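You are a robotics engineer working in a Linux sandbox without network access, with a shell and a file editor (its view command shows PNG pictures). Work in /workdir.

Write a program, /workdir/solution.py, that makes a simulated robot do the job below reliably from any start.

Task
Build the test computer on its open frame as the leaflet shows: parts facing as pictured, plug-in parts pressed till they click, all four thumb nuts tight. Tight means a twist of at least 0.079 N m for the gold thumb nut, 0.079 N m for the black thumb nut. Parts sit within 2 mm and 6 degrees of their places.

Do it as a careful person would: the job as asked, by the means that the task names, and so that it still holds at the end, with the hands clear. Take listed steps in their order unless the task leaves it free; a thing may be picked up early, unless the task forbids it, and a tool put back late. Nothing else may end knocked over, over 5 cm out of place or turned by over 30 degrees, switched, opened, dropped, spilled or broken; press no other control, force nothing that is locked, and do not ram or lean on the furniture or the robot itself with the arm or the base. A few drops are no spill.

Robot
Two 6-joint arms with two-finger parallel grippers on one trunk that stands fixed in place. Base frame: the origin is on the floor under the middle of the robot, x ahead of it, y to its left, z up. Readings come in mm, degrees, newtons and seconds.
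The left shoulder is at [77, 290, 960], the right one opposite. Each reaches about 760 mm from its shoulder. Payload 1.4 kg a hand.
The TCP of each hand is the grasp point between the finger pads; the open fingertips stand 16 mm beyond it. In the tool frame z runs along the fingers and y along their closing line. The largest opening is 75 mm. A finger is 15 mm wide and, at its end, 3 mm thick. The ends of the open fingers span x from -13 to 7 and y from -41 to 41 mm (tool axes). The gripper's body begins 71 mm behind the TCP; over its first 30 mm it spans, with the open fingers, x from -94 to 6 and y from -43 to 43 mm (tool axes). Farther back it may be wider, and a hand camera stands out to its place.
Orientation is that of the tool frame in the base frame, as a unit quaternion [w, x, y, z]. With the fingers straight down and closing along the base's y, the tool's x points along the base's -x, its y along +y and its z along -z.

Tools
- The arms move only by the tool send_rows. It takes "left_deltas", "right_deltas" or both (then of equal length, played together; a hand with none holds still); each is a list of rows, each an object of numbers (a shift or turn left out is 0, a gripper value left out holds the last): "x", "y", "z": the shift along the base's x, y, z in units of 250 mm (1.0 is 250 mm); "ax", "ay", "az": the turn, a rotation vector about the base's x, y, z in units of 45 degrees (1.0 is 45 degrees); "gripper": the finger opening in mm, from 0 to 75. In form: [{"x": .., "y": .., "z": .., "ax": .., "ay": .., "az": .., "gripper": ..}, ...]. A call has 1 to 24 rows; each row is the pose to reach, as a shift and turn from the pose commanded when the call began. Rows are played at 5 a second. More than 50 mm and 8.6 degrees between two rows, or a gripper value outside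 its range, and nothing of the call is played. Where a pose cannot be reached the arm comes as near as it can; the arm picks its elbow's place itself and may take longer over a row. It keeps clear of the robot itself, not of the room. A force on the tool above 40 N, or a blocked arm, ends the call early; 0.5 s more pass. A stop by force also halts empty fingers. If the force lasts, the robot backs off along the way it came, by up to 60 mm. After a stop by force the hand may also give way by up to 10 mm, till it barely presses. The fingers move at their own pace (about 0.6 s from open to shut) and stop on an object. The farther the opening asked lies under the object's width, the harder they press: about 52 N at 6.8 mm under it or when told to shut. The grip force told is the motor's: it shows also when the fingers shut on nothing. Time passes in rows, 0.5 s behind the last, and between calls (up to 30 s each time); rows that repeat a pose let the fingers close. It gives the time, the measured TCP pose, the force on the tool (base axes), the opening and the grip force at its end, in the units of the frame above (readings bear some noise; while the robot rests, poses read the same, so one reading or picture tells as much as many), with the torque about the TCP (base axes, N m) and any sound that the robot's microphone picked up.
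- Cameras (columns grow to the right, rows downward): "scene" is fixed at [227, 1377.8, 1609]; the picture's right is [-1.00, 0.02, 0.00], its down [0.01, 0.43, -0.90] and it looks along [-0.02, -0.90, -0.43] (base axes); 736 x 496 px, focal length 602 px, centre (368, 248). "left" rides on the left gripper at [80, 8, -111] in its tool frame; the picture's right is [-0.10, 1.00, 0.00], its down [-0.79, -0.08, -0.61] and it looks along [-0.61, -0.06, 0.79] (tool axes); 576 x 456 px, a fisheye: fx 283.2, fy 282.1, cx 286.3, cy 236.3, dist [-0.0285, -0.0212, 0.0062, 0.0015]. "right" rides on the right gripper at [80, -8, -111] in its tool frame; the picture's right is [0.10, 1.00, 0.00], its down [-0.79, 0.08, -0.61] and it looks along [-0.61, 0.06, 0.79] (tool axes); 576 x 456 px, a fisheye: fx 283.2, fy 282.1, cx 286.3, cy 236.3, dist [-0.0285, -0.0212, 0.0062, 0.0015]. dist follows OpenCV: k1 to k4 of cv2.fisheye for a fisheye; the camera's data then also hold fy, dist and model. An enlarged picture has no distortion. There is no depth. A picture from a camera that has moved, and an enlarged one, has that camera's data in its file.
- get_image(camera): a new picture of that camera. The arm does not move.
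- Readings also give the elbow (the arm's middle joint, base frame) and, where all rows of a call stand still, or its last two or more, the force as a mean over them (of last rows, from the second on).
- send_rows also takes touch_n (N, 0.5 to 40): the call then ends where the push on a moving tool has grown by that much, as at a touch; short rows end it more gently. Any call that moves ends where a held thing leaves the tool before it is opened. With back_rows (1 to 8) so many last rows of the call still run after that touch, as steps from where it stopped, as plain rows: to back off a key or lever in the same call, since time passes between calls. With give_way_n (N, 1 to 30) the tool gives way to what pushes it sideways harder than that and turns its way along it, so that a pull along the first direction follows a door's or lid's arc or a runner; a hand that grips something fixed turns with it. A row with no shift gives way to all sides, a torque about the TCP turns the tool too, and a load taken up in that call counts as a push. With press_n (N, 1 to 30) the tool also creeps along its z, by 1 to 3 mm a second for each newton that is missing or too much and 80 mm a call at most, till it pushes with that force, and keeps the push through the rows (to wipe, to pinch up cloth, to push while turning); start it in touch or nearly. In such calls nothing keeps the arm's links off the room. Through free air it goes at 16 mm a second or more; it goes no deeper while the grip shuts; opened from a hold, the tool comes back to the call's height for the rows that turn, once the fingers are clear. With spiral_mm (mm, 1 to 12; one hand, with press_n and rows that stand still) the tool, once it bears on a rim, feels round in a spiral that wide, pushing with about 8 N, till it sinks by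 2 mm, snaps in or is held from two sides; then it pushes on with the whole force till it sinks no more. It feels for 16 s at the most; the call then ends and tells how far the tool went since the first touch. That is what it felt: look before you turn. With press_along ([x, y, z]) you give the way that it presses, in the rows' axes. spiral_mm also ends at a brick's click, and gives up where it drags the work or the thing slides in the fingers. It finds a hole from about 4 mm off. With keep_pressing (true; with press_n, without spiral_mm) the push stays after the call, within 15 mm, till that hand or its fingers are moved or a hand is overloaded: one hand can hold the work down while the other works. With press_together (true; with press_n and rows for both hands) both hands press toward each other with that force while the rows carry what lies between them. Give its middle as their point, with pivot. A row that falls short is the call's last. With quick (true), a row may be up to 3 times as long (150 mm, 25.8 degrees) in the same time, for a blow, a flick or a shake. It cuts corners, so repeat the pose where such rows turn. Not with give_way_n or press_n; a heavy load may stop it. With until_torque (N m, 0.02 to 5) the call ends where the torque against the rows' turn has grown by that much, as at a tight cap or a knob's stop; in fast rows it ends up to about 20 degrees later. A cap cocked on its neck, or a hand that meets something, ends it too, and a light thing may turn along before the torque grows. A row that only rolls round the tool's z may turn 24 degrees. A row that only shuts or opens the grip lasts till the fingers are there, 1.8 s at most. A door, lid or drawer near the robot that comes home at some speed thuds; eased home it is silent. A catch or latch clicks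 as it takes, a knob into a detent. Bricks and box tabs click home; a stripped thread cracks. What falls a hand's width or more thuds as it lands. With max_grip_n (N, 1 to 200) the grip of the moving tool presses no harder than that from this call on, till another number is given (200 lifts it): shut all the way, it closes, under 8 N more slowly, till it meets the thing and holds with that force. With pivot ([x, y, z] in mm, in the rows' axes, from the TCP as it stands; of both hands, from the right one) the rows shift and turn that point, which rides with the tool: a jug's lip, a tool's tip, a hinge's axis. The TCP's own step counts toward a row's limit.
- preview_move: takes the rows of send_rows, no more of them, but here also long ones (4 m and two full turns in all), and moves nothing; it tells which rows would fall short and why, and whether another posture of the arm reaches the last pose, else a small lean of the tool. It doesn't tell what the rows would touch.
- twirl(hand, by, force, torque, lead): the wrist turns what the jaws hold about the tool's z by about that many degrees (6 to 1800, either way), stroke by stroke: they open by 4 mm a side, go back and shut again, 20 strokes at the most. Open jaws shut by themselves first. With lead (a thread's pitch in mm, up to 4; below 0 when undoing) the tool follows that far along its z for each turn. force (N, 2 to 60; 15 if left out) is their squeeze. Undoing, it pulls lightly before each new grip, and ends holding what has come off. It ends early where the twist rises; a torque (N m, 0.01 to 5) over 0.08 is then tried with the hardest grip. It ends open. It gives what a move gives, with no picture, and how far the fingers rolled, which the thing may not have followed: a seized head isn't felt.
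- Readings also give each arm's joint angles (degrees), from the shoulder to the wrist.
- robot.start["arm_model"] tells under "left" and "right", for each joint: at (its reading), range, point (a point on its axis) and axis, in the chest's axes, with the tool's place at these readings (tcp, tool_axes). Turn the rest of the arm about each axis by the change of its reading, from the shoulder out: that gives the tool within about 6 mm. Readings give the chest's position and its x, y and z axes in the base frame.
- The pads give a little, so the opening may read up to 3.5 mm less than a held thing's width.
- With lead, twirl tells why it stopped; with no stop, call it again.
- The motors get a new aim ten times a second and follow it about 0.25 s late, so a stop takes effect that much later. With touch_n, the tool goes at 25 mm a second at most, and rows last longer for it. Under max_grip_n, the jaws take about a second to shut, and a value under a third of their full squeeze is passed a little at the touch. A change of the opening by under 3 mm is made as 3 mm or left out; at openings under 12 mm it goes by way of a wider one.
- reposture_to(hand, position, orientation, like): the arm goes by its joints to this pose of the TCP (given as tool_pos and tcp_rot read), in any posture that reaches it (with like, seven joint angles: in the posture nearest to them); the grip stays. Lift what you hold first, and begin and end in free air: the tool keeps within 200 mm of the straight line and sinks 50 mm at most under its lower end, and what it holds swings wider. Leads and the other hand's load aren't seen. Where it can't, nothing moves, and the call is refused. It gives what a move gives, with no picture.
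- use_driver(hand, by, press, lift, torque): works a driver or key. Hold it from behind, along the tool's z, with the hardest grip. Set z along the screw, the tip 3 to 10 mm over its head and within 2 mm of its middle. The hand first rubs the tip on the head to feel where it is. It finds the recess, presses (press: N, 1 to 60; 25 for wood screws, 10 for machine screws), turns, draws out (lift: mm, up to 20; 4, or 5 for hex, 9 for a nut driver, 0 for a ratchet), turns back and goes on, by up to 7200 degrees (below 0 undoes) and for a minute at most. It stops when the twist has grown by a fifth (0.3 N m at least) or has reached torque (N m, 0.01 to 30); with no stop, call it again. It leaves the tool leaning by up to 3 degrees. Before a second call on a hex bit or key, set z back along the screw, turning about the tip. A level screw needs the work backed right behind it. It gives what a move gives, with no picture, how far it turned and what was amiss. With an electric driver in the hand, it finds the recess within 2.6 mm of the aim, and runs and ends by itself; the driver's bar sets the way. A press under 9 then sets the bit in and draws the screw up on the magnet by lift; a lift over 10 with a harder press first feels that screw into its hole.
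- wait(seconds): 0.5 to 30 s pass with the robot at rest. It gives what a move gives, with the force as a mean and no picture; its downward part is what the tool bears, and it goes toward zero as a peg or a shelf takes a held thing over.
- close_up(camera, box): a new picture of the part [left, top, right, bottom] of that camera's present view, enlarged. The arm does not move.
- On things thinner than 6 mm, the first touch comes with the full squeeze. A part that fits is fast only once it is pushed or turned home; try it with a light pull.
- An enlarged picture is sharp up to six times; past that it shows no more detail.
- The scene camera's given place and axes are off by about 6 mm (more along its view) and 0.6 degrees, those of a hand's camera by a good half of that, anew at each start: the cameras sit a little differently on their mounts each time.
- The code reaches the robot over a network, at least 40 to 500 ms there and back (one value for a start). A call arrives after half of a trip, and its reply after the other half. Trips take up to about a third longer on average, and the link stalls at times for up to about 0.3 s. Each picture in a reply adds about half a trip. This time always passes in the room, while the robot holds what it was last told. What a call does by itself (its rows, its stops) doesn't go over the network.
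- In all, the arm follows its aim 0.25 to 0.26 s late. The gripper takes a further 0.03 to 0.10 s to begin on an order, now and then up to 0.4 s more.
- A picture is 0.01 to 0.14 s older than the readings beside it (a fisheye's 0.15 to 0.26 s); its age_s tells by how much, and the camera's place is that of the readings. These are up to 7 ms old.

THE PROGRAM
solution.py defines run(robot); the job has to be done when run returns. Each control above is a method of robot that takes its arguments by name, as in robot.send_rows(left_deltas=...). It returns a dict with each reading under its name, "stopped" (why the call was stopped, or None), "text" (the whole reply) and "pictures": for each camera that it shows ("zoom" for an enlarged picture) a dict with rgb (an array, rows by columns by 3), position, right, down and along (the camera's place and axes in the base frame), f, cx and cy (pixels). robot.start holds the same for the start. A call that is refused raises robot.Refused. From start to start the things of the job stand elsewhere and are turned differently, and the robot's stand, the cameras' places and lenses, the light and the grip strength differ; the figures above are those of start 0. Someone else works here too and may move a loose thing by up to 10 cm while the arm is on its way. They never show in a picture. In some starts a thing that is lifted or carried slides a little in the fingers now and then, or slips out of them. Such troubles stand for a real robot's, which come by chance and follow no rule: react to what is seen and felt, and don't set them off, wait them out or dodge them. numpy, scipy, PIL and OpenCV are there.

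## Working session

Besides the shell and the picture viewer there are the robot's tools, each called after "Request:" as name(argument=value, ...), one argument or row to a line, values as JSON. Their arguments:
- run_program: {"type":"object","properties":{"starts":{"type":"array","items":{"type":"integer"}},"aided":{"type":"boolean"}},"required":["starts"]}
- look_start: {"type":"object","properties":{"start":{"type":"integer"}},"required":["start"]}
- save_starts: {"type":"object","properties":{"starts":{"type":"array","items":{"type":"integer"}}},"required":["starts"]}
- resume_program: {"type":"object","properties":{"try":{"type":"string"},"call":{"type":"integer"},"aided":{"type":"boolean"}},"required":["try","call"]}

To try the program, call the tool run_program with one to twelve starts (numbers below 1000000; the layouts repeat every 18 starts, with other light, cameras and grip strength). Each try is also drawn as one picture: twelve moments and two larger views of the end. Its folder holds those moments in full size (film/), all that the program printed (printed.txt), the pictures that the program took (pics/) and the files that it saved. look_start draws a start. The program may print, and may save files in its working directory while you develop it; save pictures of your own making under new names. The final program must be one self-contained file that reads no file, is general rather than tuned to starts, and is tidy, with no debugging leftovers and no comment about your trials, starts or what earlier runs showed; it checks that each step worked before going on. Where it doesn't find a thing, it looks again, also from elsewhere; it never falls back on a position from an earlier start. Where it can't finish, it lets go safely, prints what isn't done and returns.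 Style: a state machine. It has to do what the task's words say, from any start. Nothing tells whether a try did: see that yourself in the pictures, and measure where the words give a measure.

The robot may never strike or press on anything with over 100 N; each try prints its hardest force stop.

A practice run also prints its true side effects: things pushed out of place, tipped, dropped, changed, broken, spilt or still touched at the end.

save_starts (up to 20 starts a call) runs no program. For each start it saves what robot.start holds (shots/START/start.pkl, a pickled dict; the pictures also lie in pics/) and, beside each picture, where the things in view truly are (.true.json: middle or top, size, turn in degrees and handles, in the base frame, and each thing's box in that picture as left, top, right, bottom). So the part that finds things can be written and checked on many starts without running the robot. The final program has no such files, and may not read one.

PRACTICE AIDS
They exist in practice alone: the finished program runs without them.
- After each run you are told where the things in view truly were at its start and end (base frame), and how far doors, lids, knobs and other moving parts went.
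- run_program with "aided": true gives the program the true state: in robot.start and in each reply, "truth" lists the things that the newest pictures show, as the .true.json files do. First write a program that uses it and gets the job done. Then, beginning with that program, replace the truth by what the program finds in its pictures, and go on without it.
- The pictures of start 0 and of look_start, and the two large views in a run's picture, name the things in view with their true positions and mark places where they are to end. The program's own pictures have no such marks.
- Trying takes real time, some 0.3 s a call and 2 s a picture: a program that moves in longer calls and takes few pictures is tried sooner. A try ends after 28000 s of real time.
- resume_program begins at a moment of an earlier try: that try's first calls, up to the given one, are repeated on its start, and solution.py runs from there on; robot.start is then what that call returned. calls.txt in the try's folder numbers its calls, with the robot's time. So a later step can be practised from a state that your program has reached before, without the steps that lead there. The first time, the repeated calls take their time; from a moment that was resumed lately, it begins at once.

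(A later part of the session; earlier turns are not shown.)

```bash
cd /workdir && cat src/h_plan.py
```

```text
# ------------------------------------------------------------------ clearance

def sheet(corners, step):
    """Points spread over a quadrilateral."""
    a, b, c, d = np.array(corners, float)
    rows = np.linspace(0, 1, math.ceil(max(norm(d - a), norm(c - b)) / step) + 1)
    ends = [(a + share * (d - a), b + share * (c - b)) for share in rows]
    return np.vstack([np.linspace(first, last, math.ceil(norm(last - first) / step) + 1) for first, last in ends])


def skin(solid, step):
    """Points spread over the sides of a solid."""
    under, over = np.split(solid.corners, 2)
    sides = [(under[k - 1], under[k], over[k], over[k - 1]) for k in range(len(under))]
    points = np.vstack([sheet(side, step) for side in sides + ([under, over] if len(under) == 4 else [])])
    return points[spaced(points, range(len(points)), step / 2, len(points))]


class Glove:
    """Points on a shut hand, with the way each moves as it opens and the extra margin that it needs."""

    def __init__(self):
        groups = []
        for side in (1, -1):
            for k, (first, second) in enumerate(zip(FINGER_LEVELS, FINGER_LEVELS[1:])):
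                for face in (2, 3):
                    corners = [(x, side * ring[face], ring[0]) for ring, xs in ((first, (first[1], 6.6)), (second, (6.6, second[1])))
                               for x in xs]
                    groups.append((sheet(corners, 5.0 + 5 * k), side, k * (face - 2)))
            groups.append((sheet([(x, side * 25, z) for x, z in ((-94, -52), (7, -52), (7, -66), (-94, -66))], 14), side, 2))
        groups += [(skin(solid, 20.0), 0, 3) for solid in hand_body()]
        self.points = np.vstack([points for points, _, _ in groups])
        self.sides = np.concatenate([np.full(len(points), side) for points, side, _ in groups])
        self.extras = np.concatenate([np.full(len(points), extra) for points, _, extra in groups])
        self.few = np.unique(np.r_[ConvexHull(self.points + np.outer(self.sides, (0, 15, 0))).vertices])
        self.basis = np.c_[self.points, np.ones(len(self.points)), self.sides / 2].T.astype(np.float32)

    def at(self, tools, openings, chosen=slice(None)):
        frames = np.concatenate([tools[:, :3], tools[:, :3, 1:2] * openings[:, None, None]], 2, dtype=np.float32)
        basis = self.basis[:, chosen]
        return (frames.reshape(-1, 5) @ basis).reshape(len(tools), 3, basis.shape[1]).swapaxes(1, 2)


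GLOVE = Glove()


class Relief:
    """The heights of a scene on a millimetre grid, widened by growing margins."""

    CORNER, SIZE = np.array([150, -750]), np.array([850, 1500])
    WIDER, HIGHER = (1, 3, 5, 8, 12, 17), np.array([0.6, 1.0, 1.2, 4.0, 8.0, 12.0])
    GAPS = np.array([2.7, 4.7, 6.7])

    def __init__(self, things, base=None):
        self.plain = np.full(self.SIZE, BENCH_TOP - 200, np.float32) if base is None else base.plain.copy()
        for shape, frame in things:
            for solid in shape.solids:
                self.stamp(solid, frame)

    def maps(self):
        maps, heights = [], self.plain
        for step in range(1, self.WIDER[-1] + 1):
            heights = cv2.dilate(heights, cv2.getStructuringElement(cv2.MORPH_RECT if step % 2 else cv2.MORPH_CROSS, (3, 3)))
            if step in self.WIDER:
                maps.append(heights + np.float32(self.HIGHER[len(maps)]))
        return np.stack(maps)

    def stamp(self, solid, frame):
        corners = apply(frame, solid.corners)[:, :2] - self.CORNER
        low, high = (np.clip(limit, 0, self.SIZE).astype(int) for limit in (corners.min(0), corners.max(0) + 2))
        normals = solid.normals @ frame[:3, :3].T
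        offsets = solid.offsets + normals @ frame[:3, 3] + 0.5 * np.hypot(normals[:, 0], normals[:, 1])
        x, y = (np.arange(a, b) + corner for a, b, corner in zip(low, high, self.CORNER))
        rise = np.where(np.abs(normals[:, 2]) < 1e-5, 1e-5, normals[:, 2])
        bounds = (offsets - np.multiply.outer(x, normals[:, 0])[:, None] - np.multiply.outer(y, normals[:, 1])) / rise
        top, bottom = bounds[..., rise > 0].min(-1), bounds[..., rise < 0].max(-1)
        patch = self.plain[low[0]:high[0], low[1]:high[1]]
        np.maximum(patch, np.where(top >= bottom, top, -np.inf), out=patch)

    @classmethod
    def cells(cls, points):
        x, y = (np.clip(points[..., k] + float(0.5 - cls.CORNER[k]), 0, float(cls.SIZE[k] - 1)).astype(np.int32) for k in (0, 1))
        return x * int(cls.SIZE[1]) + y

    def spaces(self, low, high):
        """For each cell, the distance to the nearest one whose height over the bench lies outside a range."""
        inside = (self.plain > BENCH_TOP + low) & (self.plain < BENCH_TOP + high)
        return cv2.distanceTransform(inside.astype(np.uint8), cv2.DIST_L2, 5)

    def heights(self, points):
        return self.plain.take(self.cells(points))

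    def lowered(self, kind, frames, ray):
        """Poses moved along a ray until they touch the ground."""
        frames, points = frames.copy(), placed(frames, kind.skin)
        for way in (ray / ray[2], ray / ray[2], UP):
            shifts = np.outer((self.heights(points) - points[..., 2]).max(1), way)
            frames[:, :3, 3] += shifts
            points += shifts[:, None]
        return frames

    def clear(self, points, margins):
        layers = np.minimum(margins, len(self.WIDER) - 1).astype(np.int32) * self.plain.size
        return (points[..., 2] >= self.maps.take(self.cells(points) + layers)).all(-1)

    def under(self, motors):
        """Whether it stays below the wrist's housings."""
        points = motors[..., None, :] + np.array([(16, 0, -23), (-16, 0, -23), (0, 16, -23), (0, -16, -23)])
        return (points[..., 2] >= self.maps[-1].take(self.cells(points))).all((-1, -2))

    def room(self, tools, widths, grades=3):
        """For each hand pose, the widest of the finger gaps that is clear from above; -1 for none."""
        room, left = np.full(len(tools), -1), np.arange(len(tools))
        for grade, finger_gap in enumerate(self.GAPS[:grades]):
            for chosen in (GLOVE.few, slice(None)):
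                fits = [self.clear(GLOVE.at(tools[part], np.minimum(widths[part] + 2 * finger_gap, 75), chosen),
                                   GLOVE.extras[chosen] + grade) for part in np.array_split(left, len(left) // 300 + 1)]
                left = left[np.concatenate(fits)]
            room[left] = grade
        return room


# --------------------------------------------------------------------- grasps

STAND_OFF = 55.0
SHUT_TIPS = oblong((-5.9, 6.6), (-2.8, 2.8), TIP)


def backed(distance):
    """The step of a hand back along its fingers."""
    return pose((0, 0, -distance))


class Grasps:
    """Tool poses in a thing's own frame, with the widths that the fingers meet, a cost and the widest finger gap for each."""

    def __init__(self, frames, widths, costs, rooms=None):
        self.frames, self.widths, self.costs = np.array(frames), np.array(widths, float), np.array(costs, float)
        self.rooms = np.full(len(self.costs), 2) if rooms is None else np.array(rooms)

    def some(self, chosen):
        return Grasps(self.frames[chosen], self.widths[chosen], self.costs[chosen], self.rooms[chosen])


def grasps_at(pinch, kind):
    """Frame, width and cost of the ways to put the pads on two faces."""
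    face, half = pinch.face, pinch.size / 2
    pad = np.array([(x, z) for z in np.arange(0.5, 27, 1.0) for x in np.arange(6.1, -5.9 - 0.87 * z, -1.0)])
    anchors = [np.zeros(2)] + [sign * half * axis * 0.7 for axis in np.eye(2)[half > 26] for sign in (1, -1)]
    for anchor, angle in itertools.product(anchors, np.radians(np.arange(0, 360, 15))):
        way = np.array([math.sin(angle), -math.cos(angle)])
        behind = (half + np.sign(way) * anchor) / (np.abs(way) + 1e-9)
        entry = int(behind[1] <= behind[0])
        for bite, flip in itertools.product(pinch.bites, (1, -1)):
            axes = np.c_[np.cross(flip * pinch.across, way @ face), flip * pinch.across, way @ face]
            tip = anchor + way * ((bite - 6.3 * abs(way[1 - entry])) / abs(way[entry]) - behind[entry])
            touching = tip + np.outer(pad[:, 0], face @ axes[:, 0]) - np.outer(pad[:, 1], way)
            touching = touching[(np.abs(touching) <= half).all(1)]
            if bite < pinch.size[entry] + 3 and len(touching) >= 30:
                arm = norm(face @ (kind.centre - pinch.middle) - touching.mean(0))
                cost = (36 + 0.12 * arm * min(kind.weight, 4.0) + 0.25 * arm) / math.sqrt(min(len(touching), 300)) - 2.0
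                yield pose(pinch.middle + (tip - TIP * way) @ face, axes), pinch.width, cost


def own_rooms(shape, frames, widths):
    """For each grasp, the widest of the finger gaps with which the hand slips over a shape; -1 for none."""
    rooms = np.full(len(frames), -1)
    for grade, finger_gap in enumerate(Relief.GAPS):
        good = np.flatnonzero(rooms == grade - 1)
        for back in (0, 12, 26, 45):
            points = GLOVE.at(frames[good] @ backed(back), np.minimum(widths[good] + 2 * finger_gap, 75))
            owner, spot = np.nonzero(((points > shape.low - 8) & (points < shape.high + 8)).all(-1))
            touch = [shape.distance(points[owner[part], spot[part]]) < 0.4 + 2.0 * GLOVE.extras[spot[part]]
                     for part in np.array_split(np.arange(len(owner)), len(owner) // 5000 + 1)]
            good = np.delete(good, owner[np.concatenate(touch)])
        rooms[good] = grade
    return rooms


@functools.lru_cache(maxsize=None)
def grasps_of(kind):
    """The grasps that the hand can slip over the thing along its fingers."""
    grasps = Grasps(*zip(*(grasp for pinch in kind.pinches for grasp in grasps_at(pinch, kind))))
    grasps.rooms = own_rooms(kind.shape, grasps.frames, grasps.widths)
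    return grasps.some(grasps.rooms >= 0)


def one_grasp(kind, frame, width):
    return Grasps([frame], [width], [0.0], np.maximum(own_rooms(kind.shape, frame[None], np.array([width])), 0))


def crowding(grasps):
    """For all pairs of grasps, a cost for the two hands' closeness; infinite where they would meet."""
    grid, corner, step = hand_field()
    result, extras = np.zeros((len(grasps.frames),) * 2), GLOVE.extras[::3]
    points = GLOVE.at(grasps.frames, grasps.widths + 14, slice(None, None, 3))
    for k, (frame, width) in enumerate(zip(grasps.frames, grasps.widths)):
        local = apply(inverse(frame), points)
        local[..., 1] = np.abs(local[..., 1]) - (width / 2 + 7) * (local[..., 2] > -66)
        cells = np.clip(np.rint((local - corner) / step), 0, np.array(grid.shape) - 1).astype(int)
        spare = grid[tuple(np.moveaxis(cells, -1, 0))] - 7.0 - 3.0 * extras
        result[k] = np.where(spare.min(1) > 0, np.maximum(16.0 - spare[:, extras == 3].min(1), 0) / 5, np.inf)
    return result + result.T


@functools.lru_cache(maxsize=None)
def hand_field():
    """Distances from a shut hand on a grid."""
    corner, step = np.array([-140.0, -60.0, -240.0]), 4.0
    cells = np.stack(np.meshgrid(np.arange(72), np.arange(40), np.arange(76), indexing="ij"), -1)
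    shape = hand_shape(0.0)
    return np.array([shape.distance(corner + step * layer.reshape(-1, 3)) for layer in cells]).reshape(72, 40, 76), corner, step


# ---------------------------------------------------------------------- routes

SHALLOWER = np.array([0.0, 1.5, 3.0])


class Move:
    """What to do next with a thing: the arm, its grasp, the thing's pose and the opening to come or go with."""

    def __init__(self, action, arm, grasp, width, place, opening, cost, shift=None):
        self.action, self.arm, self.grasp, self.width = action, arm, grasp, width
        self.place, self.opening, self.cost, self.shift = place, opening, cost, shift


def towed(thing, point, shift, steps=6):
    """The poses of a thing on the bench while one of its points is moved along."""
    frames, frame, gyration = [], thing.pose, 0.57 * thing.shape.radius
    for k in range(steps):
        arm = (point + k * shift / steps - apply(frame, thing.kind.centre)) * (1, 1, 0)
        swing = math.degrees(np.cross(arm, shift / steps)[2] / (arm @ arm + gyration ** 2))
        frame = shifted(turned_about(frame, point + k * shift / steps, rz(swing)), shift / steps)
        frames.append(frame)
    return np.array(frames)


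def off_trunk(tools):
    """Whether the wrist and the camera keep away from the robot's body."""
    return (placed(tools, np.array([-WRIST_TO_TCP, (95.0, 0.0, -120.0)]))[..., 0] > (170, 200)).all(-1)


class Planner:
    """Finds the cheapest way to bring a thing to a goal, regrasping it on the bench or in the air where needed."""

    REGRASP, HANDOVER = 12.0, 10.0

    def __init__(self, scene):
        self.scene, self.arms = scene, scene.arms

    def reach_costs(self, arm, tools, relief):
        """How awkward tool poses are for an arm; infinite where it can't take them."""
        q = arm.calibration.roughly(tools)
        room = leeway(q)
        good = (room > 1.0) & off_trunk(tools)
        good[good] = relief.under(arm.chain.motors(tools[good], q[good]))
        return np.where(good, 16.0 / (np.maximum(room, 0) + 2.0) + (np.maximum(60.0 - q[..., 2], 0) / 14) ** 2, np.inf)

    def standing_costs(self, grasps, places, relief, upright=1.0, care=1.0, steep=0.4):
        """Cost and finger room for each place, arm and grasp, for a thing that is taken or left from above."""
        tools = places[:, None] @ grasps.frames
        costs = np.full((len(places), 2, len(grasps.frames)), np.inf)
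        where = np.nonzero(tools[..., 2, 2] < -steep)
        tools = tools[where]
        above = tools.copy()
        above[:, 2, 3] += 25.0
        spare = np.array([arm.calibration.leeway(above) for arm in self.arms])
        reach = np.where(spare > -2, [self.reach_costs(arm, tools, relief) for arm in self.arms] + 0.4 * np.maximum(4 - spare, 0), np.inf)
        room = np.full(len(tools), -1)
        useful = np.isfinite(reach).any(0)
        room[useful] = np.minimum(relief.room(tools[useful], grasps.widths[where[1]][useful]), grasps.rooms[where[1]][useful])
        tilt = np.degrees(np.arccos(-np.maximum(tools[:, 2, 2], -1)))
        costs[where[0], :, where[1]] = (care * reach + np.array([2.5, 0.8, 0.0, np.inf])[room] + upright * (tilt / 35) ** 2
                                        + (upright - 1) * (tilt / 35) ** 4).T
        rooms = np.zeros((len(places), len(grasps.frames)), int)
        rooms[where] = room
        return costs, rooms

    def taking_costs(self, grasps, places, relief, whole):
        """The same for a hand that comes and goes along its fingers. whole: the scene with the thing itself."""
        costs, rooms = self.standing_costs(grasps, places, relief, steep=0.12)
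        place, index = np.nonzero(np.isfinite(costs).any(1))
        tools = places[place] @ grasps.frames[index] @ backed(STAND_OFF)
        free = (whole.room(tools, grasps.widths[index] + 2 * Relief.GAPS[rooms[place, index]], 1) >= 0) & off_trunk(tools)
< truncated lines 289-307 >
...ape.radius, banned)
        return np.array([pose(spot, rz(yaw)) @ rest for spot in spots for rest in rests for yaw in range(0, 360, 45)]).reshape(-1, 4, 4)

    def air_places(self, kind):
        count = 400
        random = np.random.default_rng(1)
        places = np.tile(np.eye(4), (count, 1, 1))
        places[:, :3, :3] = Rotation.random(count, random_state=1).as_matrix()
        middles = random.uniform((370, -50, 935), (470, 50, 965), (count, 3))
        places[:, :3, 3] = middles - places[:, :3, :3] @ kind.shape.middle
        return places

    def air_costs(self, grasps, places, relief):
        """Cost for each place, arm and grasp of holding a thing in the air with the hand on its own side."""
        tools = places[:, None] @ grasps.frames
        costs = np.full((len(places), 2, len(grasps.frames)), np.inf)
        for k, arm in enumerate(self.arms):
            where = np.nonzero((tools[..., 2, 2] < -0.15) & (arm.chain.mirror * tools[..., 1, 2] < -0.1))
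            back = tools[where] @ backed(STAND_OFF)
            costs[where[0], k, where[1]] = np.where((arm.calibration.leeway(back) > 3) & off_trunk(back),
                                                    self.reach_costs(arm, tools[where], relief) + 1.0 + back[:, 2, 2], np.inf)
        return costs

    def plan(self, thing, goal, shunned=()):
        """The next move for a thing on the bench or in a hand, or None."""
        grasps = grasps_of(thing.kind)
        if thing.hand is None:
            thing.square_up()
            start, rooms = self.taking_costs(grasps, self.scene.grounded(thing)[None], self.scene.relief(thing), self.scene.relief())
            start = start[0] + grasps.costs + self.penalties(grasps, shunned)
        else:
            held = [one_grasp(thing.kind, inverse(thing.local) @ backed(back), thing.width) for back in SHALLOWER]
            grasps = Grasps(*(np.concatenate([getattr(each, field) for each in (*held, grasps)]) for field in vars(grasps)))
            grasps.costs[:len(held)] = np.inf
            start = np.full((2, len(grasps.frames)), np.inf)
            start[self.arms.index(thing.hand), :len(held)] = SHALLOWER ** 2
        if not np.isfinite(start).any():
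            return None
        stations = [("deliver", *goal.options(self, thing, grasps))]
        ahead = {"deliver": stations[0][2]}
        if (start + ahead["deliver"].min(0, initial=np.inf)).min() > start.min() + goal.good_enough:
            stations += self.detours(thing, grasps, start, ahead, shunned)
        totals = [ahead[action] + start for action, *_ in stations]
        choice = int(np.argmin([total.min(initial=np.inf) for total in totals]))
        if not np.isfinite(totals[choice]).any():
            return None
        action, places, _, leaving = stations[choice]
        place, side, index = np.unravel_index(totals[choice].argmin(), totals[choice].shape)
        cost, width = totals[choice].min(), grasps.widths[index]
        if thing.hand is None:
            return Move("pick", self.arms[side], grasps.frames[index], width, thing.pose, width + 2 * Relief.GAPS[rooms[0, index]], cost)
        if action == "hand_over":
            index = leaving[place, side, index]
            width = grasps.widths[index]
            return Move(action, self.arms[1 - side], grasps.frames[index], width, places[place], width + 16, cost)
        return Move(action, self.arms[side], grasps.frames[index], width, places[place], width + 2 * Relief.GAPS[leaving[place, index]], cost)

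    def penalties(self, grasps, shunned):
        """Makes grasps dearer that are like ones that have failed."""
        result = np.zeros((2, len(grasps.frames)))
        for arm, frame in shunned:
            near = np.linalg.norm(grasps.frames[:, :3, 3] - frame[:3, 3], axis=1) < 12
            result[self.arms.index(arm)] += 3.0 * (near & (np.einsum("kij,ij->k", grasps.frames[:, :3, :3], frame[:3, :3]) > 2.9))
        return result

    def detours(self, thing, grasps, start, ahead, shunned):
        """Adds the costs to the goal by way of the bench and of the other hand."""
        kind, relief = thing.kind, self.scene.relief(thing)
        taking = grasps.costs + self.penalties(grasps, shunned)
        firm, leaning = kind.stands
        spots = self.bench_places(kind, relief, firm + leaning)
        standing, rooms = self.taking_costs(grasps, spots, relief, relief)
        after = np.arange(len(spots)).reshape(-1, len(firm + leaning), 8)
        after[:, len(firm):] = after[:, :1]
        meetings = self.air_places(kind)
        holding = self.air_costs(grasps, meetings, relief) if kind.shape.radius > 25 else np.zeros((0, 2, len(grasps.frames)))
        partners = np.zeros(holding.shape, int)
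        crowded = crowding(grasps) if len(holding) else None
        value = ahead["deliver"].min(0, initial=np.inf)
        for _ in range(4):
            ahead["put_down"] = standing + (standing + taking + value).min((1, 2), keepdims=True)[after.ravel()] + self.REGRASP
            ahead["hand_over"] = np.full(holding.shape, np.inf)
            for place, side in itertools.product(range(len(holding)), (0, 1)):
                onward = holding[place, 1 - side] + taking[1 - side] + value[1 - side]
                givers, takers = np.flatnonzero(np.isfinite(holding[place, side])), np.flatnonzero(np.isfinite(onward))
                if len(givers) and len(takers):
                    pairs = crowded[np.ix_(givers, takers)] + onward[takers]
                    ahead["hand_over"][place, side, givers] = holding[place, side, givers] + pairs.min(1) + self.HANDOVER
                    partners[place, side, givers] = takers[pairs.argmin(1)]
            value = np.min([costs.min(0, initial=np.inf) for costs in ahead.values()], axis=0)
            if np.isfinite(start + value).any():
                break
        return [("put_down", spots, standing, rooms), ("hand_over", meetings, holding, partners)]

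    def prod(self, thing, attempt):
        """The arm, the tool's pose on a standing part and the opening for pressing on its top."""
        size, crown = np.ptp(thing.shape.corners, axis=0)[:2], thing.kind.crown
        along, across = np.eye(3)[np.argsort(-size)]
        tips, touches = SHUT_TIPS, []
        tilts = [np.eye(3), *(turn(axis * angle) for axis in (along, across) for angle in range(-40, 41, 10) if angle)]
        for tilt, closing in itertools.product(tilts, (along, -along, across, -across)):
            axes = tilt @ np.c_[np.cross(closing, -UP), closing, -UP]
            touching = tips[tips @ axes[2] < (tips @ axes[2]).min() + 0.1]
            spread = size.max() > 40 and abs(axes[:, 1] @ along) > 0.999
            wobble = (size.min() < 20 < size.max() / 2) * (12.5 - np.ptp(touching @ axes.T @ across)) * (0.2 + 0.1 * norm(crown[:2]))
            touches.append((pose(crown - axes @ touching.mean(0), axes), 0.35 * size.max() * spread, wobble))
        touches = Grasps(*zip(*touches))
        costs = self.standing_costs(touches, raised(thing.pose, 5.0)[None], self.scene.relief(), 3.0)[0][0] + touches.costs
        if not np.isfinite(costs).any():
            raise Trouble(f"the top of the {thing.name} is out of reach")
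        for side, index in np.argwhere(np.isfinite(costs)):
            arm, frame = self.arms[side], touches.frames[index]
            strength = arm.strength(arm.calibration.exact(thing.pose @ frame), apply(inverse(frame), crown))
            costs[side, index] += max(36.0 + 4 * attempt - strength, 0.0) * (0.3 + 0.3 * attempt)
        side, index = np.unravel_index(costs.argmin(), costs.shape)
        return self.arms[side], touches.frames[index], touches.widths[index]

    def vantage(self, arm, thing):
        """The way to a pose from which an idle hand's camera sees a held part from the side, or None."""
        holder, mount, lens, relief = thing.hand, arm.calibration.mount, arm.lens, self.scene.relief()
        foot = apply(thing.pose, (*thing.shape.middle[:2], thing.shape.low[2] + 10.0))
        hands = [hand_axes(yaw, pitch) for yaw in range(-150, 151, 15) for pitch in (-5, 10, 25)]
        tools = np.array([pose(foot - axes @ apply(mount, (0, 0, far)), axes) for axes in hands for far in (240, 290, 340)])
        eyes, points = tools @ mount, GLOVE.at(tools, np.full(len(tools), 75.0))
        costs = self.reach_costs(arm, tools, relief) + np.linalg.norm(eyes[:, :3, 3] - foot, axis=1) / 100
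        costs -= 8 * np.abs(eyes[:, :3, 2] @ holder.tool[:3, 1])
        apart = (placed(tools, -WRIST_TO_TCP[None])[:, 0, 1] - apply(holder.tool, -WRIST_TO_TCP)[1]) * arm.chain.mirror
        costs[(apart < 115) | (eyes[:, 0, 3] < 230) | ~relief.clear(points, np.full(points.shape[1], 5))] = np.inf
        rated = []
        for k in np.argsort(costs)[:min(np.isfinite(costs).sum(), 30)]:
            if min(hand_shape(75.0).distance(apply(inverse(raised(holder.tool, up)), points[k, ::2])).min() for up in (-25, 25, 75)) > 20:
                lens.eye = eyes[k]
                rated.append((costs[k] - 8 * self.scene.exposure(lens, thing), k))
        for _, k in sorted(rated)[:3]:
            with contextlib.suppress(Trouble):
                return self.way(arm, arm.calibration.exact(tools[k]))

    # ---- drawing the frame nearer

    def berth(self):
        """Where the frame is handiest: between the trays, near the bench's edge, toward the left arm."""
        bench, frame = self.scene.bench.pose, self.scene.computer.pose
        square = rz(wrap(heading(bench) - heading(frame), 90)) @ frame[:3, :3]
        reach = np.abs(self.scene.computer.kind.shape.corners @ (bench[:3, :3].T @ square).T).max(0)
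        x = max(BENCH_X[0] + reach[0] + 6.0, apply(inverse(bench), (430, 0, 0))[0])
        right, left = RACK_AT[1] + 120 + reach[1], -104 - reach[1]
        return pose(apply(bench, (x, max(left - 18.0, (left + right) / 2), 0)), square)

    @staticmethod
    def remoteness(frame, berth):
        away = (frame - berth)[:2, 3]
        return math.hypot(away[0], 0.6 * away[1]) + 1.2 * max(gap(frame, berth)[1] - 3.0, 0.0)

    def lane(self, berth, margin):
        """A block over the ground that the frame covers on its way."""
        corners = np.vstack([apply(frame, self.scene.computer.kind.shape.corners) for frame in (self.scene.computer.pose, berth)])
        corners = np.vstack([corners[:, :2] + margin * rz(angle)[:2, 0] for angle in range(0, 360, 45)])
        return Shape([prism(corners[ConvexHull(corners).vertices], (BENCH_TOP - 10, BENCH_TOP + 200), None, sharp=False)])

    def reserved(self):
        """The strip beside the rack, if a flat fan is yet to be tipped up there."""
        strip = Shape([box((-130, 130), (-250, -100), (0, 100), None, pose(RACK_AT), sharp=False)])
        return [(strip, self.scene.bench.pose) for fan in self.scene.named("fan") if fan.local is not None and lean(fan.pose) > 60]

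    def pull(self, berth):
        """The pull at a stud that brings the frame nearest to its berth, or None."""
        computer, relief = self.scene.computer, self.scene.relief(self.scene.computer)
        rim = sheet([(-103, -123, 0), (103, -123, 0), (103, 123, 0), (-103, 123, 0)], 4.0)
        feet = oblong((-94, 94), (-112, 112), 0)
        grasps = grasps_of(computer.kind)
        standing, _ = self.standing_costs(grasps, computer.pose[None], self.scene.relief())

        def distance(frame):
            return self.remoteness(frame, berth)

        pulls = []
        for stud, length, angle in itertools.product(STUDS, (15, 25, 35, 50, 65), range(0, 360, 15)):
            shift = length * rz(angle)[:, 0]
            frames = towed(computer, apply(computer.pose, (*stud, 0)), shift)
            if (distance(frames[-1]) < distance(computer.pose) - 6 and relief.heights(placed(frames[1:], rim)).max() < BENCH_TOP + 1
                    and relief.heights(placed(frames, feet)).min() > BENCH_TOP - 1):
                own = np.linalg.norm(grasps.frames[:, :2, 3] - stud, axis=1) < 40
                ends = np.array([shifted(tool, shift) for tool in computer.pose @ grasps.frames])
                costs = standing[0] + grasps.costs + [np.where(own, self.reach_costs(arm, ends, relief), np.inf) for arm in self.arms]
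                side, k = np.unravel_index(costs.argmin(), costs.shape)
                cost = distance(frames[-1]) + costs.min()
                pulls.append(Move("draw", self.arms[side], grasps.frames[k], grasps.widths[k], frames[-1], 22.0, cost, shift))
        return min((move for move in pulls if np.isfinite(move.cost)), key=lambda move: move.cost, default=None)

    # ---- ways through the air

    def lifted(self, arm, q, height, aside):
        """Joint positions on the way up to a height, as far as the joints allow, and out from beside the other hand."""
        tool = arm.calibration.tool(Posture(q, np.zeros(6)))
        near = gap(tool, self.arms[arm is self.arms[0]].tool)[0] < 220
        shift = np.array([0.0, near * aside * arm.chain.mirror, max(height - tool[2, 3], 0.0)])
        return [q] if norm(shift) < 2 else [q, *arm.line(tool, shifted(tool, shift))]

    def passes(self, arm, first, last, relief):
        """Whether the hand and its load get from one posture to another with room to spare."""
        count = math.ceil(np.abs(last - first).max() / 1.5) + 1
        path = np.linspace(first, last, count + 1)
        tools = np.array([arm.calibration.tool(Posture(q, np.zeros(6))) for q in path])
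        points = GLOVE.at(tools, np.full(len(tools), arm.opening))
        if arm.load is not None:
            points = np.concatenate([points, placed(tools @ arm.load.local, arm.load.kind.skin)], axis=1)
        if not (relief.clear(points, np.full(points.shape[1], 5)) & relief.under(arm.chain.motors(tools, path))).all():
            return False
        other = self.arms[arm is self.arms[0]]
        obstacles = [(hand_shape(75.0), other.tool)] + ([(other.load.shape, other.load.pose)] if other.load else [])
        for shape, frame in obstacles:
            local = apply(inverse(frame), points[:, ::2].reshape(-1, 3))
            local = local[np.linalg.norm(local - shape.middle, axis=1) < shape.radius + 12]
            if len(local) and shape.distance(local).min() < 6.0:
                return False
        return True

    def way(self, arm, q):
        """Joint positions that lead to q: up, across and down."""
        relief = self.scene.relief()
        for aside, height in itertools.product((0, 60, 130), BENCH_TOP + np.r_[40:160:20, 160:330:35]):
            rise, fall = self.lifted(arm, arm.goal, height, aside), self.lifted(arm, q, height, aside)
            for between in ([], [arm.resting]):
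                stops = [rise[-1], *between, fall[-1]]
                if (not between or height > BENCH_TOP + 220) and all(self.passes(arm, a, b, relief) for a, b in zip(stops, stops[1:])):
                    return rise[1:] + between + fall[::-1]
        raise Trouble(f"no free way for the {arm.side} arm")
```

```bash
cd /workdir && cat src/e_world.py | sed -n '/^class Thing/,$p'; grep -n "STANDING\|TOPPLED\|SLIPPED\|NUDGED" src/*.py | head -12; cat src/d_parts.py | sed -n '/^def catalogue/,$p'; cat dev/ed.py dev/go.py
```

```text
class Thing:
    """A thing on the bench or in a hand. Its pose is kept in the world, or in the tool frame while it is held."""

    def __init__(self, name, kind, belief):
        self.name, self.kind, self.shape, self.belief = name, kind, kind.shape, belief
        self.local, self.hand, self.width, self.seen, self.last = None, None, 0.0, False, None
        belief.enrol(self, np.zeros((6, 6)))

    @property
    def pose(self):
        return self.local if self.hand is None else self.hand.tool @ self.local

    @property
    def middle(self):
        return apply(self.pose, self.shape.middle)

    def put(self, local, covariance, hand=None):
        self.local, self.hand, self.seen = local, hand, self.seen and hand is None
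        self.belief.reset(self, covariance)

    def put_on(self, carrier, local, covariance):
        self.local, self.hand = carrier.pose @ local, None
        self.belief.derive(self, carrier.rows(self.middle), covariance)

    def square_up(self):
        """Of the poses that look the same, takes the one that is most like a listed way of resting."""
        poses = [self.local @ pose(axes=rz(360 * k / self.kind.repeats)) for k in range(self.kind.repeats)]
        if self.kind.repeats > 4 and 45 < lean(self.local) < 135:
            self.local = max(poses, key=lambda frame: max(frame[2, :3] @ rest[2, :3] for rest in self.kind.rests))

    def forget(self):
        self.last, self.local, self.hand, self.seen = self.pose, None, None, False

    def correct(self, change):
        if self.local is not None:
            self.local = twisted(self.local, apply(self.local, self.shape.middle), change)

    def rows(self, point):
        """How the thing's twist about a point depends on the filter's state."""
        if self.hand is None:
            return self.belief.rows(self, lever(pose(self.middle), point))
        own = self.belief.rows(self, lever(pose(self.middle, self.hand.tool[:3, :3]), point))
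        return own + self.hand.calibration.tool_rows(self.hand.posture, point)
src/g_sight.py:21:STILL, STANDING = np.zeros((6, 6)), variances((0.1, 0.1, 0.02, 0.02, 0.02, 0.05))
src/g_sight.py:22:SETTLED, NUDGED = variances((0.8, 0.8, 0.1, 0.2, 0.2, 1.5)), variances((6.0, 6.0, 0.2, 0.1, 0.1, 4.0))
src/g_sight.py:23:SLIDING, SLIPPED = variances((0.15, 0.05, 0.15, 0.08, 0.3, 0.08)), variances((5.0, 0.7, 5.0, 2.0, 14.0, 2.0))
src/g_sight.py:24:UNSURE, TOPPLED = variances((1.5, 0.1, 1.5, 0.3, 1.5, 0.3)), variances((3.0, 3.0, 3.0, 6.0, 6.0, 5.0))
src/g_sight.py:397:                    if not self.look_at(arm, thing, SETTLED if thing.seen else STILL, NUDGED if thing.seen else None, 0.38):
src/i_skills.py:207:            if attempt == 0 and not (self.scene.look_at(arm, thing, STILL, SLIPPED if thing.hand else NUDGED) or self.hidden(arm, thing)):
src/i_skills.py:247:        self.scene.look_at(arm, thing, SLIDING, SLIPPED)
src/i_skills.py:260:        scene.look_at(giver, thing, SLIDING, SLIPPED)
src/i_skills.py:263:        if not scene.look_at(taker, thing, UNSURE, SLIPPED):
src/i_skills.py:279:        if not scene.look_at(arm, frame, STANDING, NUDGED):
src/i_skills.py:367:        if not (self.scene.look_at(arm, thing, SETTLED, NUDGED + TOPPLED * wobbly, 0.38) or self.hidden(arm, thing)):
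src/i_skills.py:404:            found |= scene.measure(eye, view, scene.computer, STANDING, NUDGED)
def catalogue():
    spacers = [Pinch((x, y, PLATE_TOP + 5), rz(angle)[:, 0], 8.5, 9, 10, (7.5,)) for x, y in STUDS for angle in (0, 60, 120)]
    cooler = [Pinch((0, 0, 70.6), ALONG_X, 35.8, 79.8, 70.3), *square_pinches(37, (0, 13)),
              *(Pinch((0, y, 70.6), UP, 70.3, 50, 35.8, (9.0, 13.0), ALONG_X) for y in (-6, 0, 6)),
              *(Pinch((x, side * 41.8, 39), ALONG_Y, 3, 26, 14, (10.0, 12.0)) for x in (-28, -30, -32) for side in (1, -1))]
    card = [Pinch((-11, 7.5, 41), ALONG_Y, 16.7, 109, 50), Pinch((-11, 8.3, 41.1), UP, 49.8, 50, 15, (11.0,), ALONG_Y),
            Pinch((0, 0, 34), UP, 68, 50, 3.4, (6.2,), ALONG_Y)]
    processor = [*(Pinch((0, 0, 2.3), across, 40, 26, 4.7, (4.0,)) for across in (ALONG_X, ALONG_Y)),
                 Pinch((0, 0, 2.35), UP, 4.7, 37, 37, (11.0,), ALONG_X)]
    contact_frame = [Pinch((0, 0, 3.5), ALONG_X, 54, 50, 7, (6.0, 8.0)),
                     *(Pinch((0, side * 45, 3.5), ALONG_X, 18, 12, 7, (6.0, 8.0)) for side in (1, -1)),
                     *(Pinch((side * 23, 0, 3.5), UP, 7, 50, 8, (9.0,), ALONG_X) for side in (1, -1))]
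    return {
        "frame": Kind(frame_model(), (60, 61, 61), 24.0, spacers),
        "mainboard": Kind(board_model(), GREEN, 3.4, [Pinch((-53.5, 0, 3.5), ALONG_X, 27.3, 50, 7, (6.0,))], centre=(15, 0, 5)),
        "gold nut": nut_kind(GOLD),
        "black nut": nut_kind(BLACK),
        "processor": Kind(processor_model(), (SILVER, GREEN, SCARLET), 0.3, processor),
        "contact frame": Kind(contact_frame_model(), RED, 0.3, contact_frame, 2),
        "heat sink": Kind(heat_sink_model(), (34, 57, 96), 0.1, square_pinches(20, (0, 17.9)), 4, (0, 0, 7)),
        "power module": Kind(power_model(), ((175, 148, 50), GREY), 0.3, [Pinch((-8, 0.2, 24), ALONG_Y, 8.1, 30, 25),
                                                                          Pinch((0, 0, 5.5), ALONG_X, 50, 8, 11, (6.5,))]),
        "memory": Kind(memory_model(), (94, 72, 140), 0.3, [Pinch((0, 0, 20), ALONG_X, 7, 129, 24),
                                                            Pinch((0, 0, 16.4), UP, 32.8, 50, 6.8, (5.8,), ALONG_X)]),
        "cooler": Kind(cooler_model(), (COPPER, BLACK), 2.5, cooler, centre=(-3, 0, 52)),
        "fan": Kind(fan_model(), (46, 48, 48), 0.8, [Pinch((0, 0, 0), ALONG_X, 25, 80, 80)],
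                    rests=[pose((0, 0, 40)), *(pose((0, 0, 12.5), ry(angle)) for angle in (90, -90))]),
        "button": Kind(button_model(), BLACK, 0.1, square_pinches(16, (0.8, 17.1)), 4),
        "drive": Kind(drive_model(), (70, 126, 130), 0.6, [Pinch((0, 0, 50), ALONG_Y, 7, 70, 100),
                                                           Pinch((0, 0, 40), ALONG_X, 70, 7, 50, (6.0,))]),
        "card": Kind(card_model(), ((128, 60, 62), BLACK), 1.5, card, crown=(0, 9.5)),
    }
import os
def _path(p):
    return '/workdir/src/'+[f for f in sorted(os.listdir('/workdir/src')) if f.startswith(p)][0] if '/' not in p else p
def sub(path,a,b,n=1):
    path=_path(path)
    s=open(path).read(); assert s.count(a)>=1,(path,a); assert n==0 or s.count(a)==1,('many',path,a); open(path,'w').write(s.replace(a,b))
def swap(path,start,end,new):
    path=_path(path)
    s=open(path).read(); assert start in s,(path,start); i=s.index(start); j=s.index(end,i+1) if end else len(s); open(path,'w').write(s[:i]+new+s[j:])
OPT={}
import re
def start_number():
    m=re.search(r'start(\d+)',os.getcwd()); print('cwd',os.getcwd()); return int(m.group(1)) if m else -1
DROPS={}; RNG=np.random.default_rng(5); JOB=[None]
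_carry=Skills.carry_to
def _carry_to(K,arm,thing,seat):
    if thing.name not in DROPS: return _carry(K,arm,thing,seat)
    if DROPS[thing.name]>0:
        DROPS[thing.name]-=1; K.make_way(arm)
        q=within_range(arm.calibration.exact(K.place(seat)@pose((0,0,seat.rim+16))@inverse(thing.local)))
        rows=arm.timed(arm.commands(K.planner.way(arm,q)),30.); k=RNG.integers(1,max(2,int(.6*len(rows))))
        arm.play(rows[:k]); p=thing.middle
        arm.play(rows[k:k+2]+rows[k+1:k+2],min(75.,arm.opening+14)); arm.goal=arm.posture.q.copy()
        raise Trouble('DROP %s at %s'%(thing.name,p.round()))
    if not OPT.get('only') or thing.name=='mainboard': return _carry(K,arm,thing,seat)
    job=JOB[0]; print('RECOVERED',thing.name); job.steps[:]=[s for s in job.steps if s.name!=thing.name]
    job.troubles,job.searches,job.coaxings,job.shunned=-1,0,0,[]
    K.lay_down(arm); raise Trouble('next')
Skills.carry_to=_carry_to
ALL={'mainboard':1,'gold nut':2,'processor':2,'contact frame':2,'heat sink':2,'black nut':1,'power module':1,'memory':2,'cooler':1,'fan':1,'button':1,'drive':2,'card':2}
def run(robot):
    start_number()
    if 'at' in OPT:
        robot,job=restore(robot,*(which(robot,OPT['at']) if isinstance(OPT['at'],list) else OPT['at'])); fresh(job)
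        if 'state' in OPT: job.state=OPT['state']
        if 'prep' in OPT: OPT['prep'](job)
    else:
        robot=Proxy(robot); job=Job(robot)
    JOB[0]=job
    if 'per' in OPT:
        job.advance(); OPT.update(OPT['per'](job.scene.bench.pose[:2,3],job.scene.computer))
    DROPS.update(OPT.get('drops',{}))
    drive(robot,job,until=OPT.get('until'),stop_on_trouble=OPT.get('stop',False),skip=OPT.get('skip',()),patience=OPT.get('patience',99),cap=OPT.get('cap',5400))
```

```bash
cd /workdir && sed -n 286,310p src/h_plan.py; sed -n '/^class Belief/,/^class Calibration/p' src/e_world.py; sed -n '/^def lever/,/^def /p;/^def variances/,/^def /p;/^def twisted/,/^def /p;/^def gap/,/^def /p' src/a_geom.py src/e_world.py; sed -n '/    def measure/,/    def zoom/p' src/g_sight.py | head -90; cat dev/harness.py
```

```text
        place, index = np.nonzero(np.isfinite(costs).any(1))
        tools = places[place] @ grasps.frames[index] @ backed(STAND_OFF)
        free = (whole.room(tools, grasps.widths[index] + 2 * Relief.GAPS[rooms[place, index]], 1) >= 0) & off_trunk(tools)
        costs[place, :, index] += np.where([free & (arm.calibration.leeway(tools) > 0) for arm in self.arms], 0.0, np.inf).T
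        return costs, rooms

    def free_spots(self, relief, radius, banned=None):
        """Bare places on the mat and the trays with room for a thing: some near each arm and some near both."""
        heights = relief.plain if banned is None else np.maximum(relief.plain, banned.plain)
        space = sum(cv2.distanceTransform((np.abs(heights - floor) < 1.0).astype(np.uint8), cv2.DIST_L2, 5)[::10, ::10]
                    for floor in (BENCH_TOP, BENCH_TOP + 4.0))
        inland = relief.spaces(-1.0, np.inf)[::10, ::10]
        cells = np.argwhere((space > radius + 10) & (inland > radius + 24))
        points = np.c_[cells * 10 + Relief.CORNER, heights[::10, ::10][tuple(cells.T)]]
        distances = [np.linalg.norm(points[:, :2] - arm.chain.base[:2], axis=1) for arm in self.arms]
        roominess = (3.0 * np.minimum(space - radius, 35) + 1.5 * np.minimum(inland - radius, 90))[tuple(cells.T)]
        chosen = [spaced(points, np.argsort(1.5 * np.abs(distance - 380) - roominess + 0.25 * np.abs(points[:, 1])), 60.0, count)
                  for distance, count in zip([*distances, np.maximum(*distances)], (4, 4, 3))]
        return points[np.unique(np.concatenate(chosen)).astype(int)]

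    def bench_places(self, kind, relief, rests, banned=None):
        spots = self.free_spots(relief, 0.8 * kind.shape.radius, banned)
        return np.array([pose(spot, rz(yaw)) @ rest for spot in spots for rest in rests for yaw in range(0, 360, 45)]).reshape(-1, 4, 4)

    def air_places(self, kind):
class Belief:
    """A Kalman filter over the arms' calibration and the poses of all things."""

    def __init__(self):
        self.covariance = np.zeros((0, 0))
        self.members = []

    def enrol(self, member, covariance):
        size = len(self.covariance)
        member.slot = slice(size, size + len(covariance))
        self.covariance = np.pad(self.covariance, (0, len(covariance)))
        self.members.append(member)
        self.reset(member, covariance)

    def reset(self, member, covariance):
        self.covariance[member.slot] = self.covariance[:, member.slot] = 0.0
        self.covariance[member.slot, member.slot] = covariance

    def loosen(self, member, covariance):
        self.covariance[member.slot, member.slot] += covariance

    def derive(self, member, rows, covariance):
        """Makes a member's error follow from the others', to within a covariance."""
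        shared = rows @ self.covariance
        self.covariance[member.slot], self.covariance[:, member.slot] = shared, shared.T
        self.covariance[member.slot, member.slot] = shared @ rows.T + covariance

    def rows(self, member, block):
        result = np.zeros((len(block), len(self.covariance)))
        result[:, member.slot] = block
        return result

    def doubt(self, rows):
        return rows @ self.covariance @ rows.T

    def learn(self, rows, prior, value, posterior):
        """Takes in what has been learnt of a quantity: its prior covariance, its value and its new covariance."""
        gain = np.linalg.solve(prior, rows @ self.covariance).T
        change = gain @ value
        for member in self.members:
            member.correct(change[member.slot])
        self.covariance -= gain @ (prior - posterior) @ gain.T
        self.covariance = (self.covariance + self.covariance.T) / 2

    def tie(self, rows, covariance):
        """Takes in that a quantity is as expected, to within a covariance."""
        prior = self.doubt(rows) + covariance
        self.learn(rows, prior, np.zeros(len(rows)), np.zeros_like(prior))


class Posture:
    """Joint readings and the direction in which each joint moved last."""

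    def __init__(self, q, trend):
        self.q, self.trend = np.array(q, float), np.array(trend, float)


class Calibration:
def twisted(frame, middle, twists):
    """The pose after one or many twists: a shift and a turn about a middle, in the outer axes."""
    axes = Rotation.from_rotvec(twists[..., 3:].reshape(-1, 3), degrees=True).as_matrix().reshape(*twists.shape[:-1], 3, 3)
    result = np.tile(np.eye(4), twists.shape[:-1] + (1, 1))
    result[..., :3, :3] = axes @ frame[..., :3, :3]
    result[..., :3, 3] = middle + twists[..., :3] + (axes @ (frame[..., :3, 3] - middle)[..., None])[..., 0]
    return result


def lever(frame, point):
def lever(frame, point):
    """Turns a twist in a frame's own axes about its origin into one in the outer axes about a point."""
    axes = frame[:3, :3]
    result = np.kron(np.eye(2), axes)
    result[:3, 3:] = np.radians(np.cross(axes.T, point - frame[:3, 3])).T
    return result


def variances(spread, axes=None):
def variances(spread, axes=None):
    """Covariance of a twist from its spread along the given axes."""
    basis = np.kron(np.eye(2), np.eye(3) if axes is None else axes)
    return basis @ np.diag(np.square(spread, dtype=float)) @ basis.T


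def spaced(points, order, distance, count):
def gap(first, second):
    """Distance and angle between two poses."""
    return norm(first[:3, 3] - second[:3, 3]), norm(turn_of(first[:3, :3] @ second[:3, :3].T))


def heading(frame):
    def measure(self, arm, view, thing, change=STILL, upset=None, least=0.0):
        """Measures a thing that may have moved a little or, if that fits clearly better, a good deal."""
        match = self.match(arm, view, thing, change)
        if upset is not None and (match.quality < 0.62 or match.surprise > 4.0):
            wide = self.match(arm, view, thing, upset)
            match = wide if wide.good and (wide.quality > match.quality + 0.06 or not match.good) else match
        good = match.good and match.quality >= least
        trace("measure", thing.name + "*" * (match.change is upset), match, good, view, self)
        if good and not (thing.hand is arm and thing.seen and match.moved < 0.1):
            self.adopt(thing, match)
            view.eye, thing.seen = arm.eye, True
        return good

    def exposure(self, view, thing, frame=None):
        """The share of a thing that is in a picture and not hidden."""
        points = apply(thing.pose if frame is None else frame, thing.shape.edges.mean(1)[::len(thing.shape.edges) // 60 + 1])
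        reach = np.linalg.norm(points - view.eye[:3, 3], axis=1)
        depth = cast(self.scenery(thing), view.eye[:3, 3], unit(points - view.eye[:3, 3]))[0]
        return np.mean(view.shows(view.project(points)) & (depth > reach - 5))

    def zoom(self, arm, points, margin=10.0):
import io, sys, types
class Proxy:
    def __init__(s,robot,n=0): s.t=0; s.text=robot.start.get('text',''); s._r=robot; s.n=n; s.start=robot.start; s.Refused=robot.Refused
    def __getattr__(s,name):
        if name.startswith('_'): raise AttributeError(name)
        f=getattr(s._r,name)
        def g(**k):
            s.n+=1; r=f(**k); s.t=r.get('t',s.t); s.text=r.get('text','')
            h=[l for l in r.get('text','').splitlines() if l.startswith('heard')]
            if h or r.get('stopped') or 'out of reach' in r.get('text',''): print('   #%d %s %s %s'%(s.n,name,h,r.get('stopped')),[l for l in r['text'].splitlines() if 'reach' in l or 'body' in l])
            return r
        return g
G=globals()
class Pk(pickle.Pickler):
    def persistent_id(s,o):
        if isinstance(o,Proxy): return 'robot'
        if isinstance(o,type) and G.get(o.__name__) is o and o.__module__==G['__name__']: return 'class:'+o.__name__
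        if 'Kind' in G and isinstance(o,Kind) and getattr(o,'key',None): return 'kind:'+o.key
        if isinstance(o,np.ndarray) and o.size>200000: return 'none'
        if isinstance(o,Relief): return 'none'
class Up(pickle.Unpickler):
    def persistent_load(s,p):
        if p=='robot': return s.robot
        if p=='none': return None
        if p.startswith('kind:'): return s.kinds[p[5:]]
        return G[p[6:]]
def save(robot,obj,tag=''):
    for n,k in obj.scene.kinds.items(): k.key=n
    with open('ck%04d.pkl'%robot.n,'wb') as f: Pk(f).dump((obj,TR['n']))
    open('ck%04d.txt'%robot.n,'w').write(robot.text)
    print('== checkpoint',robot.n,tag)
def restore(robot,run,call):
    robot=Proxy(robot,call)
    u=Up(open(glob.glob('/workdir/runs/%s*/ck%04d.pkl'%(run,call))[0],'rb')); u.robot=robot; u.kinds=catalogue()
    obj,TR['n']=u.load()
    obj.scene.__dict__.pop('bare',None); obj.scene.bench.shape=joined([(obj.scene.mat,pose()),*trays()])
    for t in obj.scene.things:
        if getattr(t,'last',None) is not None and t.last.ndim==1: t.last=pose(t.last)
    for o,d in [(obj,dict(failed=None,start_afresh=False,hand=None,lookouts=20,coaxings=0,set_aside=[]))]+[(t,dict(last=None)) for t in obj.scene.things]+EXTRA(obj):
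        for k,v in d.items(): o.__dict__.setdefault(k,v)
    for t in obj.scene.things:
        if t is not obj.scene.computer: t.shape=t.kind.shape
    return robot,obj
import glob
def where(scene):
    for t in scene.things: print('  %-14s'%t.name,None if t.local is None else ((t.middle-scene.bench.pose[:3,3]).round(1).tolist(),round(heading(t.pose)),round(lean(t.pose))),t.seen)
def rel(K,thing,local):
    d=inverse(K.scene.computer.pose@local)@thing.pose; return 'rel %s %s'%(d[:3,3].round(2),turn_of(d).round(1))
def snap(K,A,points,margin=20):
    v=K.scene.zoom(A,points,margin); TR['n']+=1; cv2.imwrite('m%03d.jpg'%TR['n'],np.clip(v.rgb,0,255).astype(np.uint8)[::-1,::-1,::-1]); print('snap',TR['n'])

def drive(robot,job,until=None,stop_on_trouble=True,skip=(),patience=99,cap=4200):
    """runs the state machine with checkpoints"""
    t0=time.time()
    while job.state is not None:
        st=job.state
        if st=='choose' and job.troubles>=patience and job.steps:
            s=job.steps.pop(0); print('!!!! GIVING UP',s.name); job.troubles,job.searches,job.coaxings,job.shunned,job.start_afresh=0,0,0,[],True
            if s.name=='cooler': job.steps.pop(0)
        while job.state=='choose' and job.steps and job.steps[0].name in skip: job.steps.pop(0)
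        if st not in('choose',): save(robot,job,'%s %s t=%.0f real=%.0f'%(st,job.thing and job.thing.name,robot.t,time.time()-t0))
        if until and until(job): return
        if time.time()-t0>cap: print('!!!! TIME CAP'); return
        if st=='recover' and stop_on_trouble: return
        job.advance()
    print('END calls',robot.n,'t',robot.t,'real %.0f'%(time.time()-t0))
def fresh(job,keep=False):
    """new step definitions for a restored job"""
    new=seats(job.scene.computer); n=len(job.steps); 
    new=new[len(new)-n:]
    if n and job.goal is job.steps[0]:
        new[0].local=job.goal.local; new[0].__dict__.update({k:v for k,v in job.goal.__dict__.items() if k in('fast','snug')}); job.goal=new[0]
    job.steps=new

def EXTRA(job): return [(a,dict(watching=False)) for a in job.arms]+[(s,dict(hardest=0.)) for s in job.steps]
def which(robot,options):
    """the (run, call) among some that this resumed start is"""
    best=None
    for run,call in options:
        lines=open(glob.glob('/workdir/runs/%s*/calls.txt'%run)[0]).read().splitlines()
        t=[float(l.split()[1]) for l in lines if l.split()[0]==str(call)]
        f=glob.glob('/workdir/runs/%s*/ck%04d.txt'%(run,call))
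        if 't' in robot.start and t: d=abs(robot.start['t']-t[0])
        elif f:
            import difflib; d=1-difflib.SequenceMatcher(None,open(f[0]).read(),robot.start.get('text','')).ratio()
        else: d=50
        if best is None or d<best[0]: best=d,run,call
    print('resuming',best); return best[1:]
```

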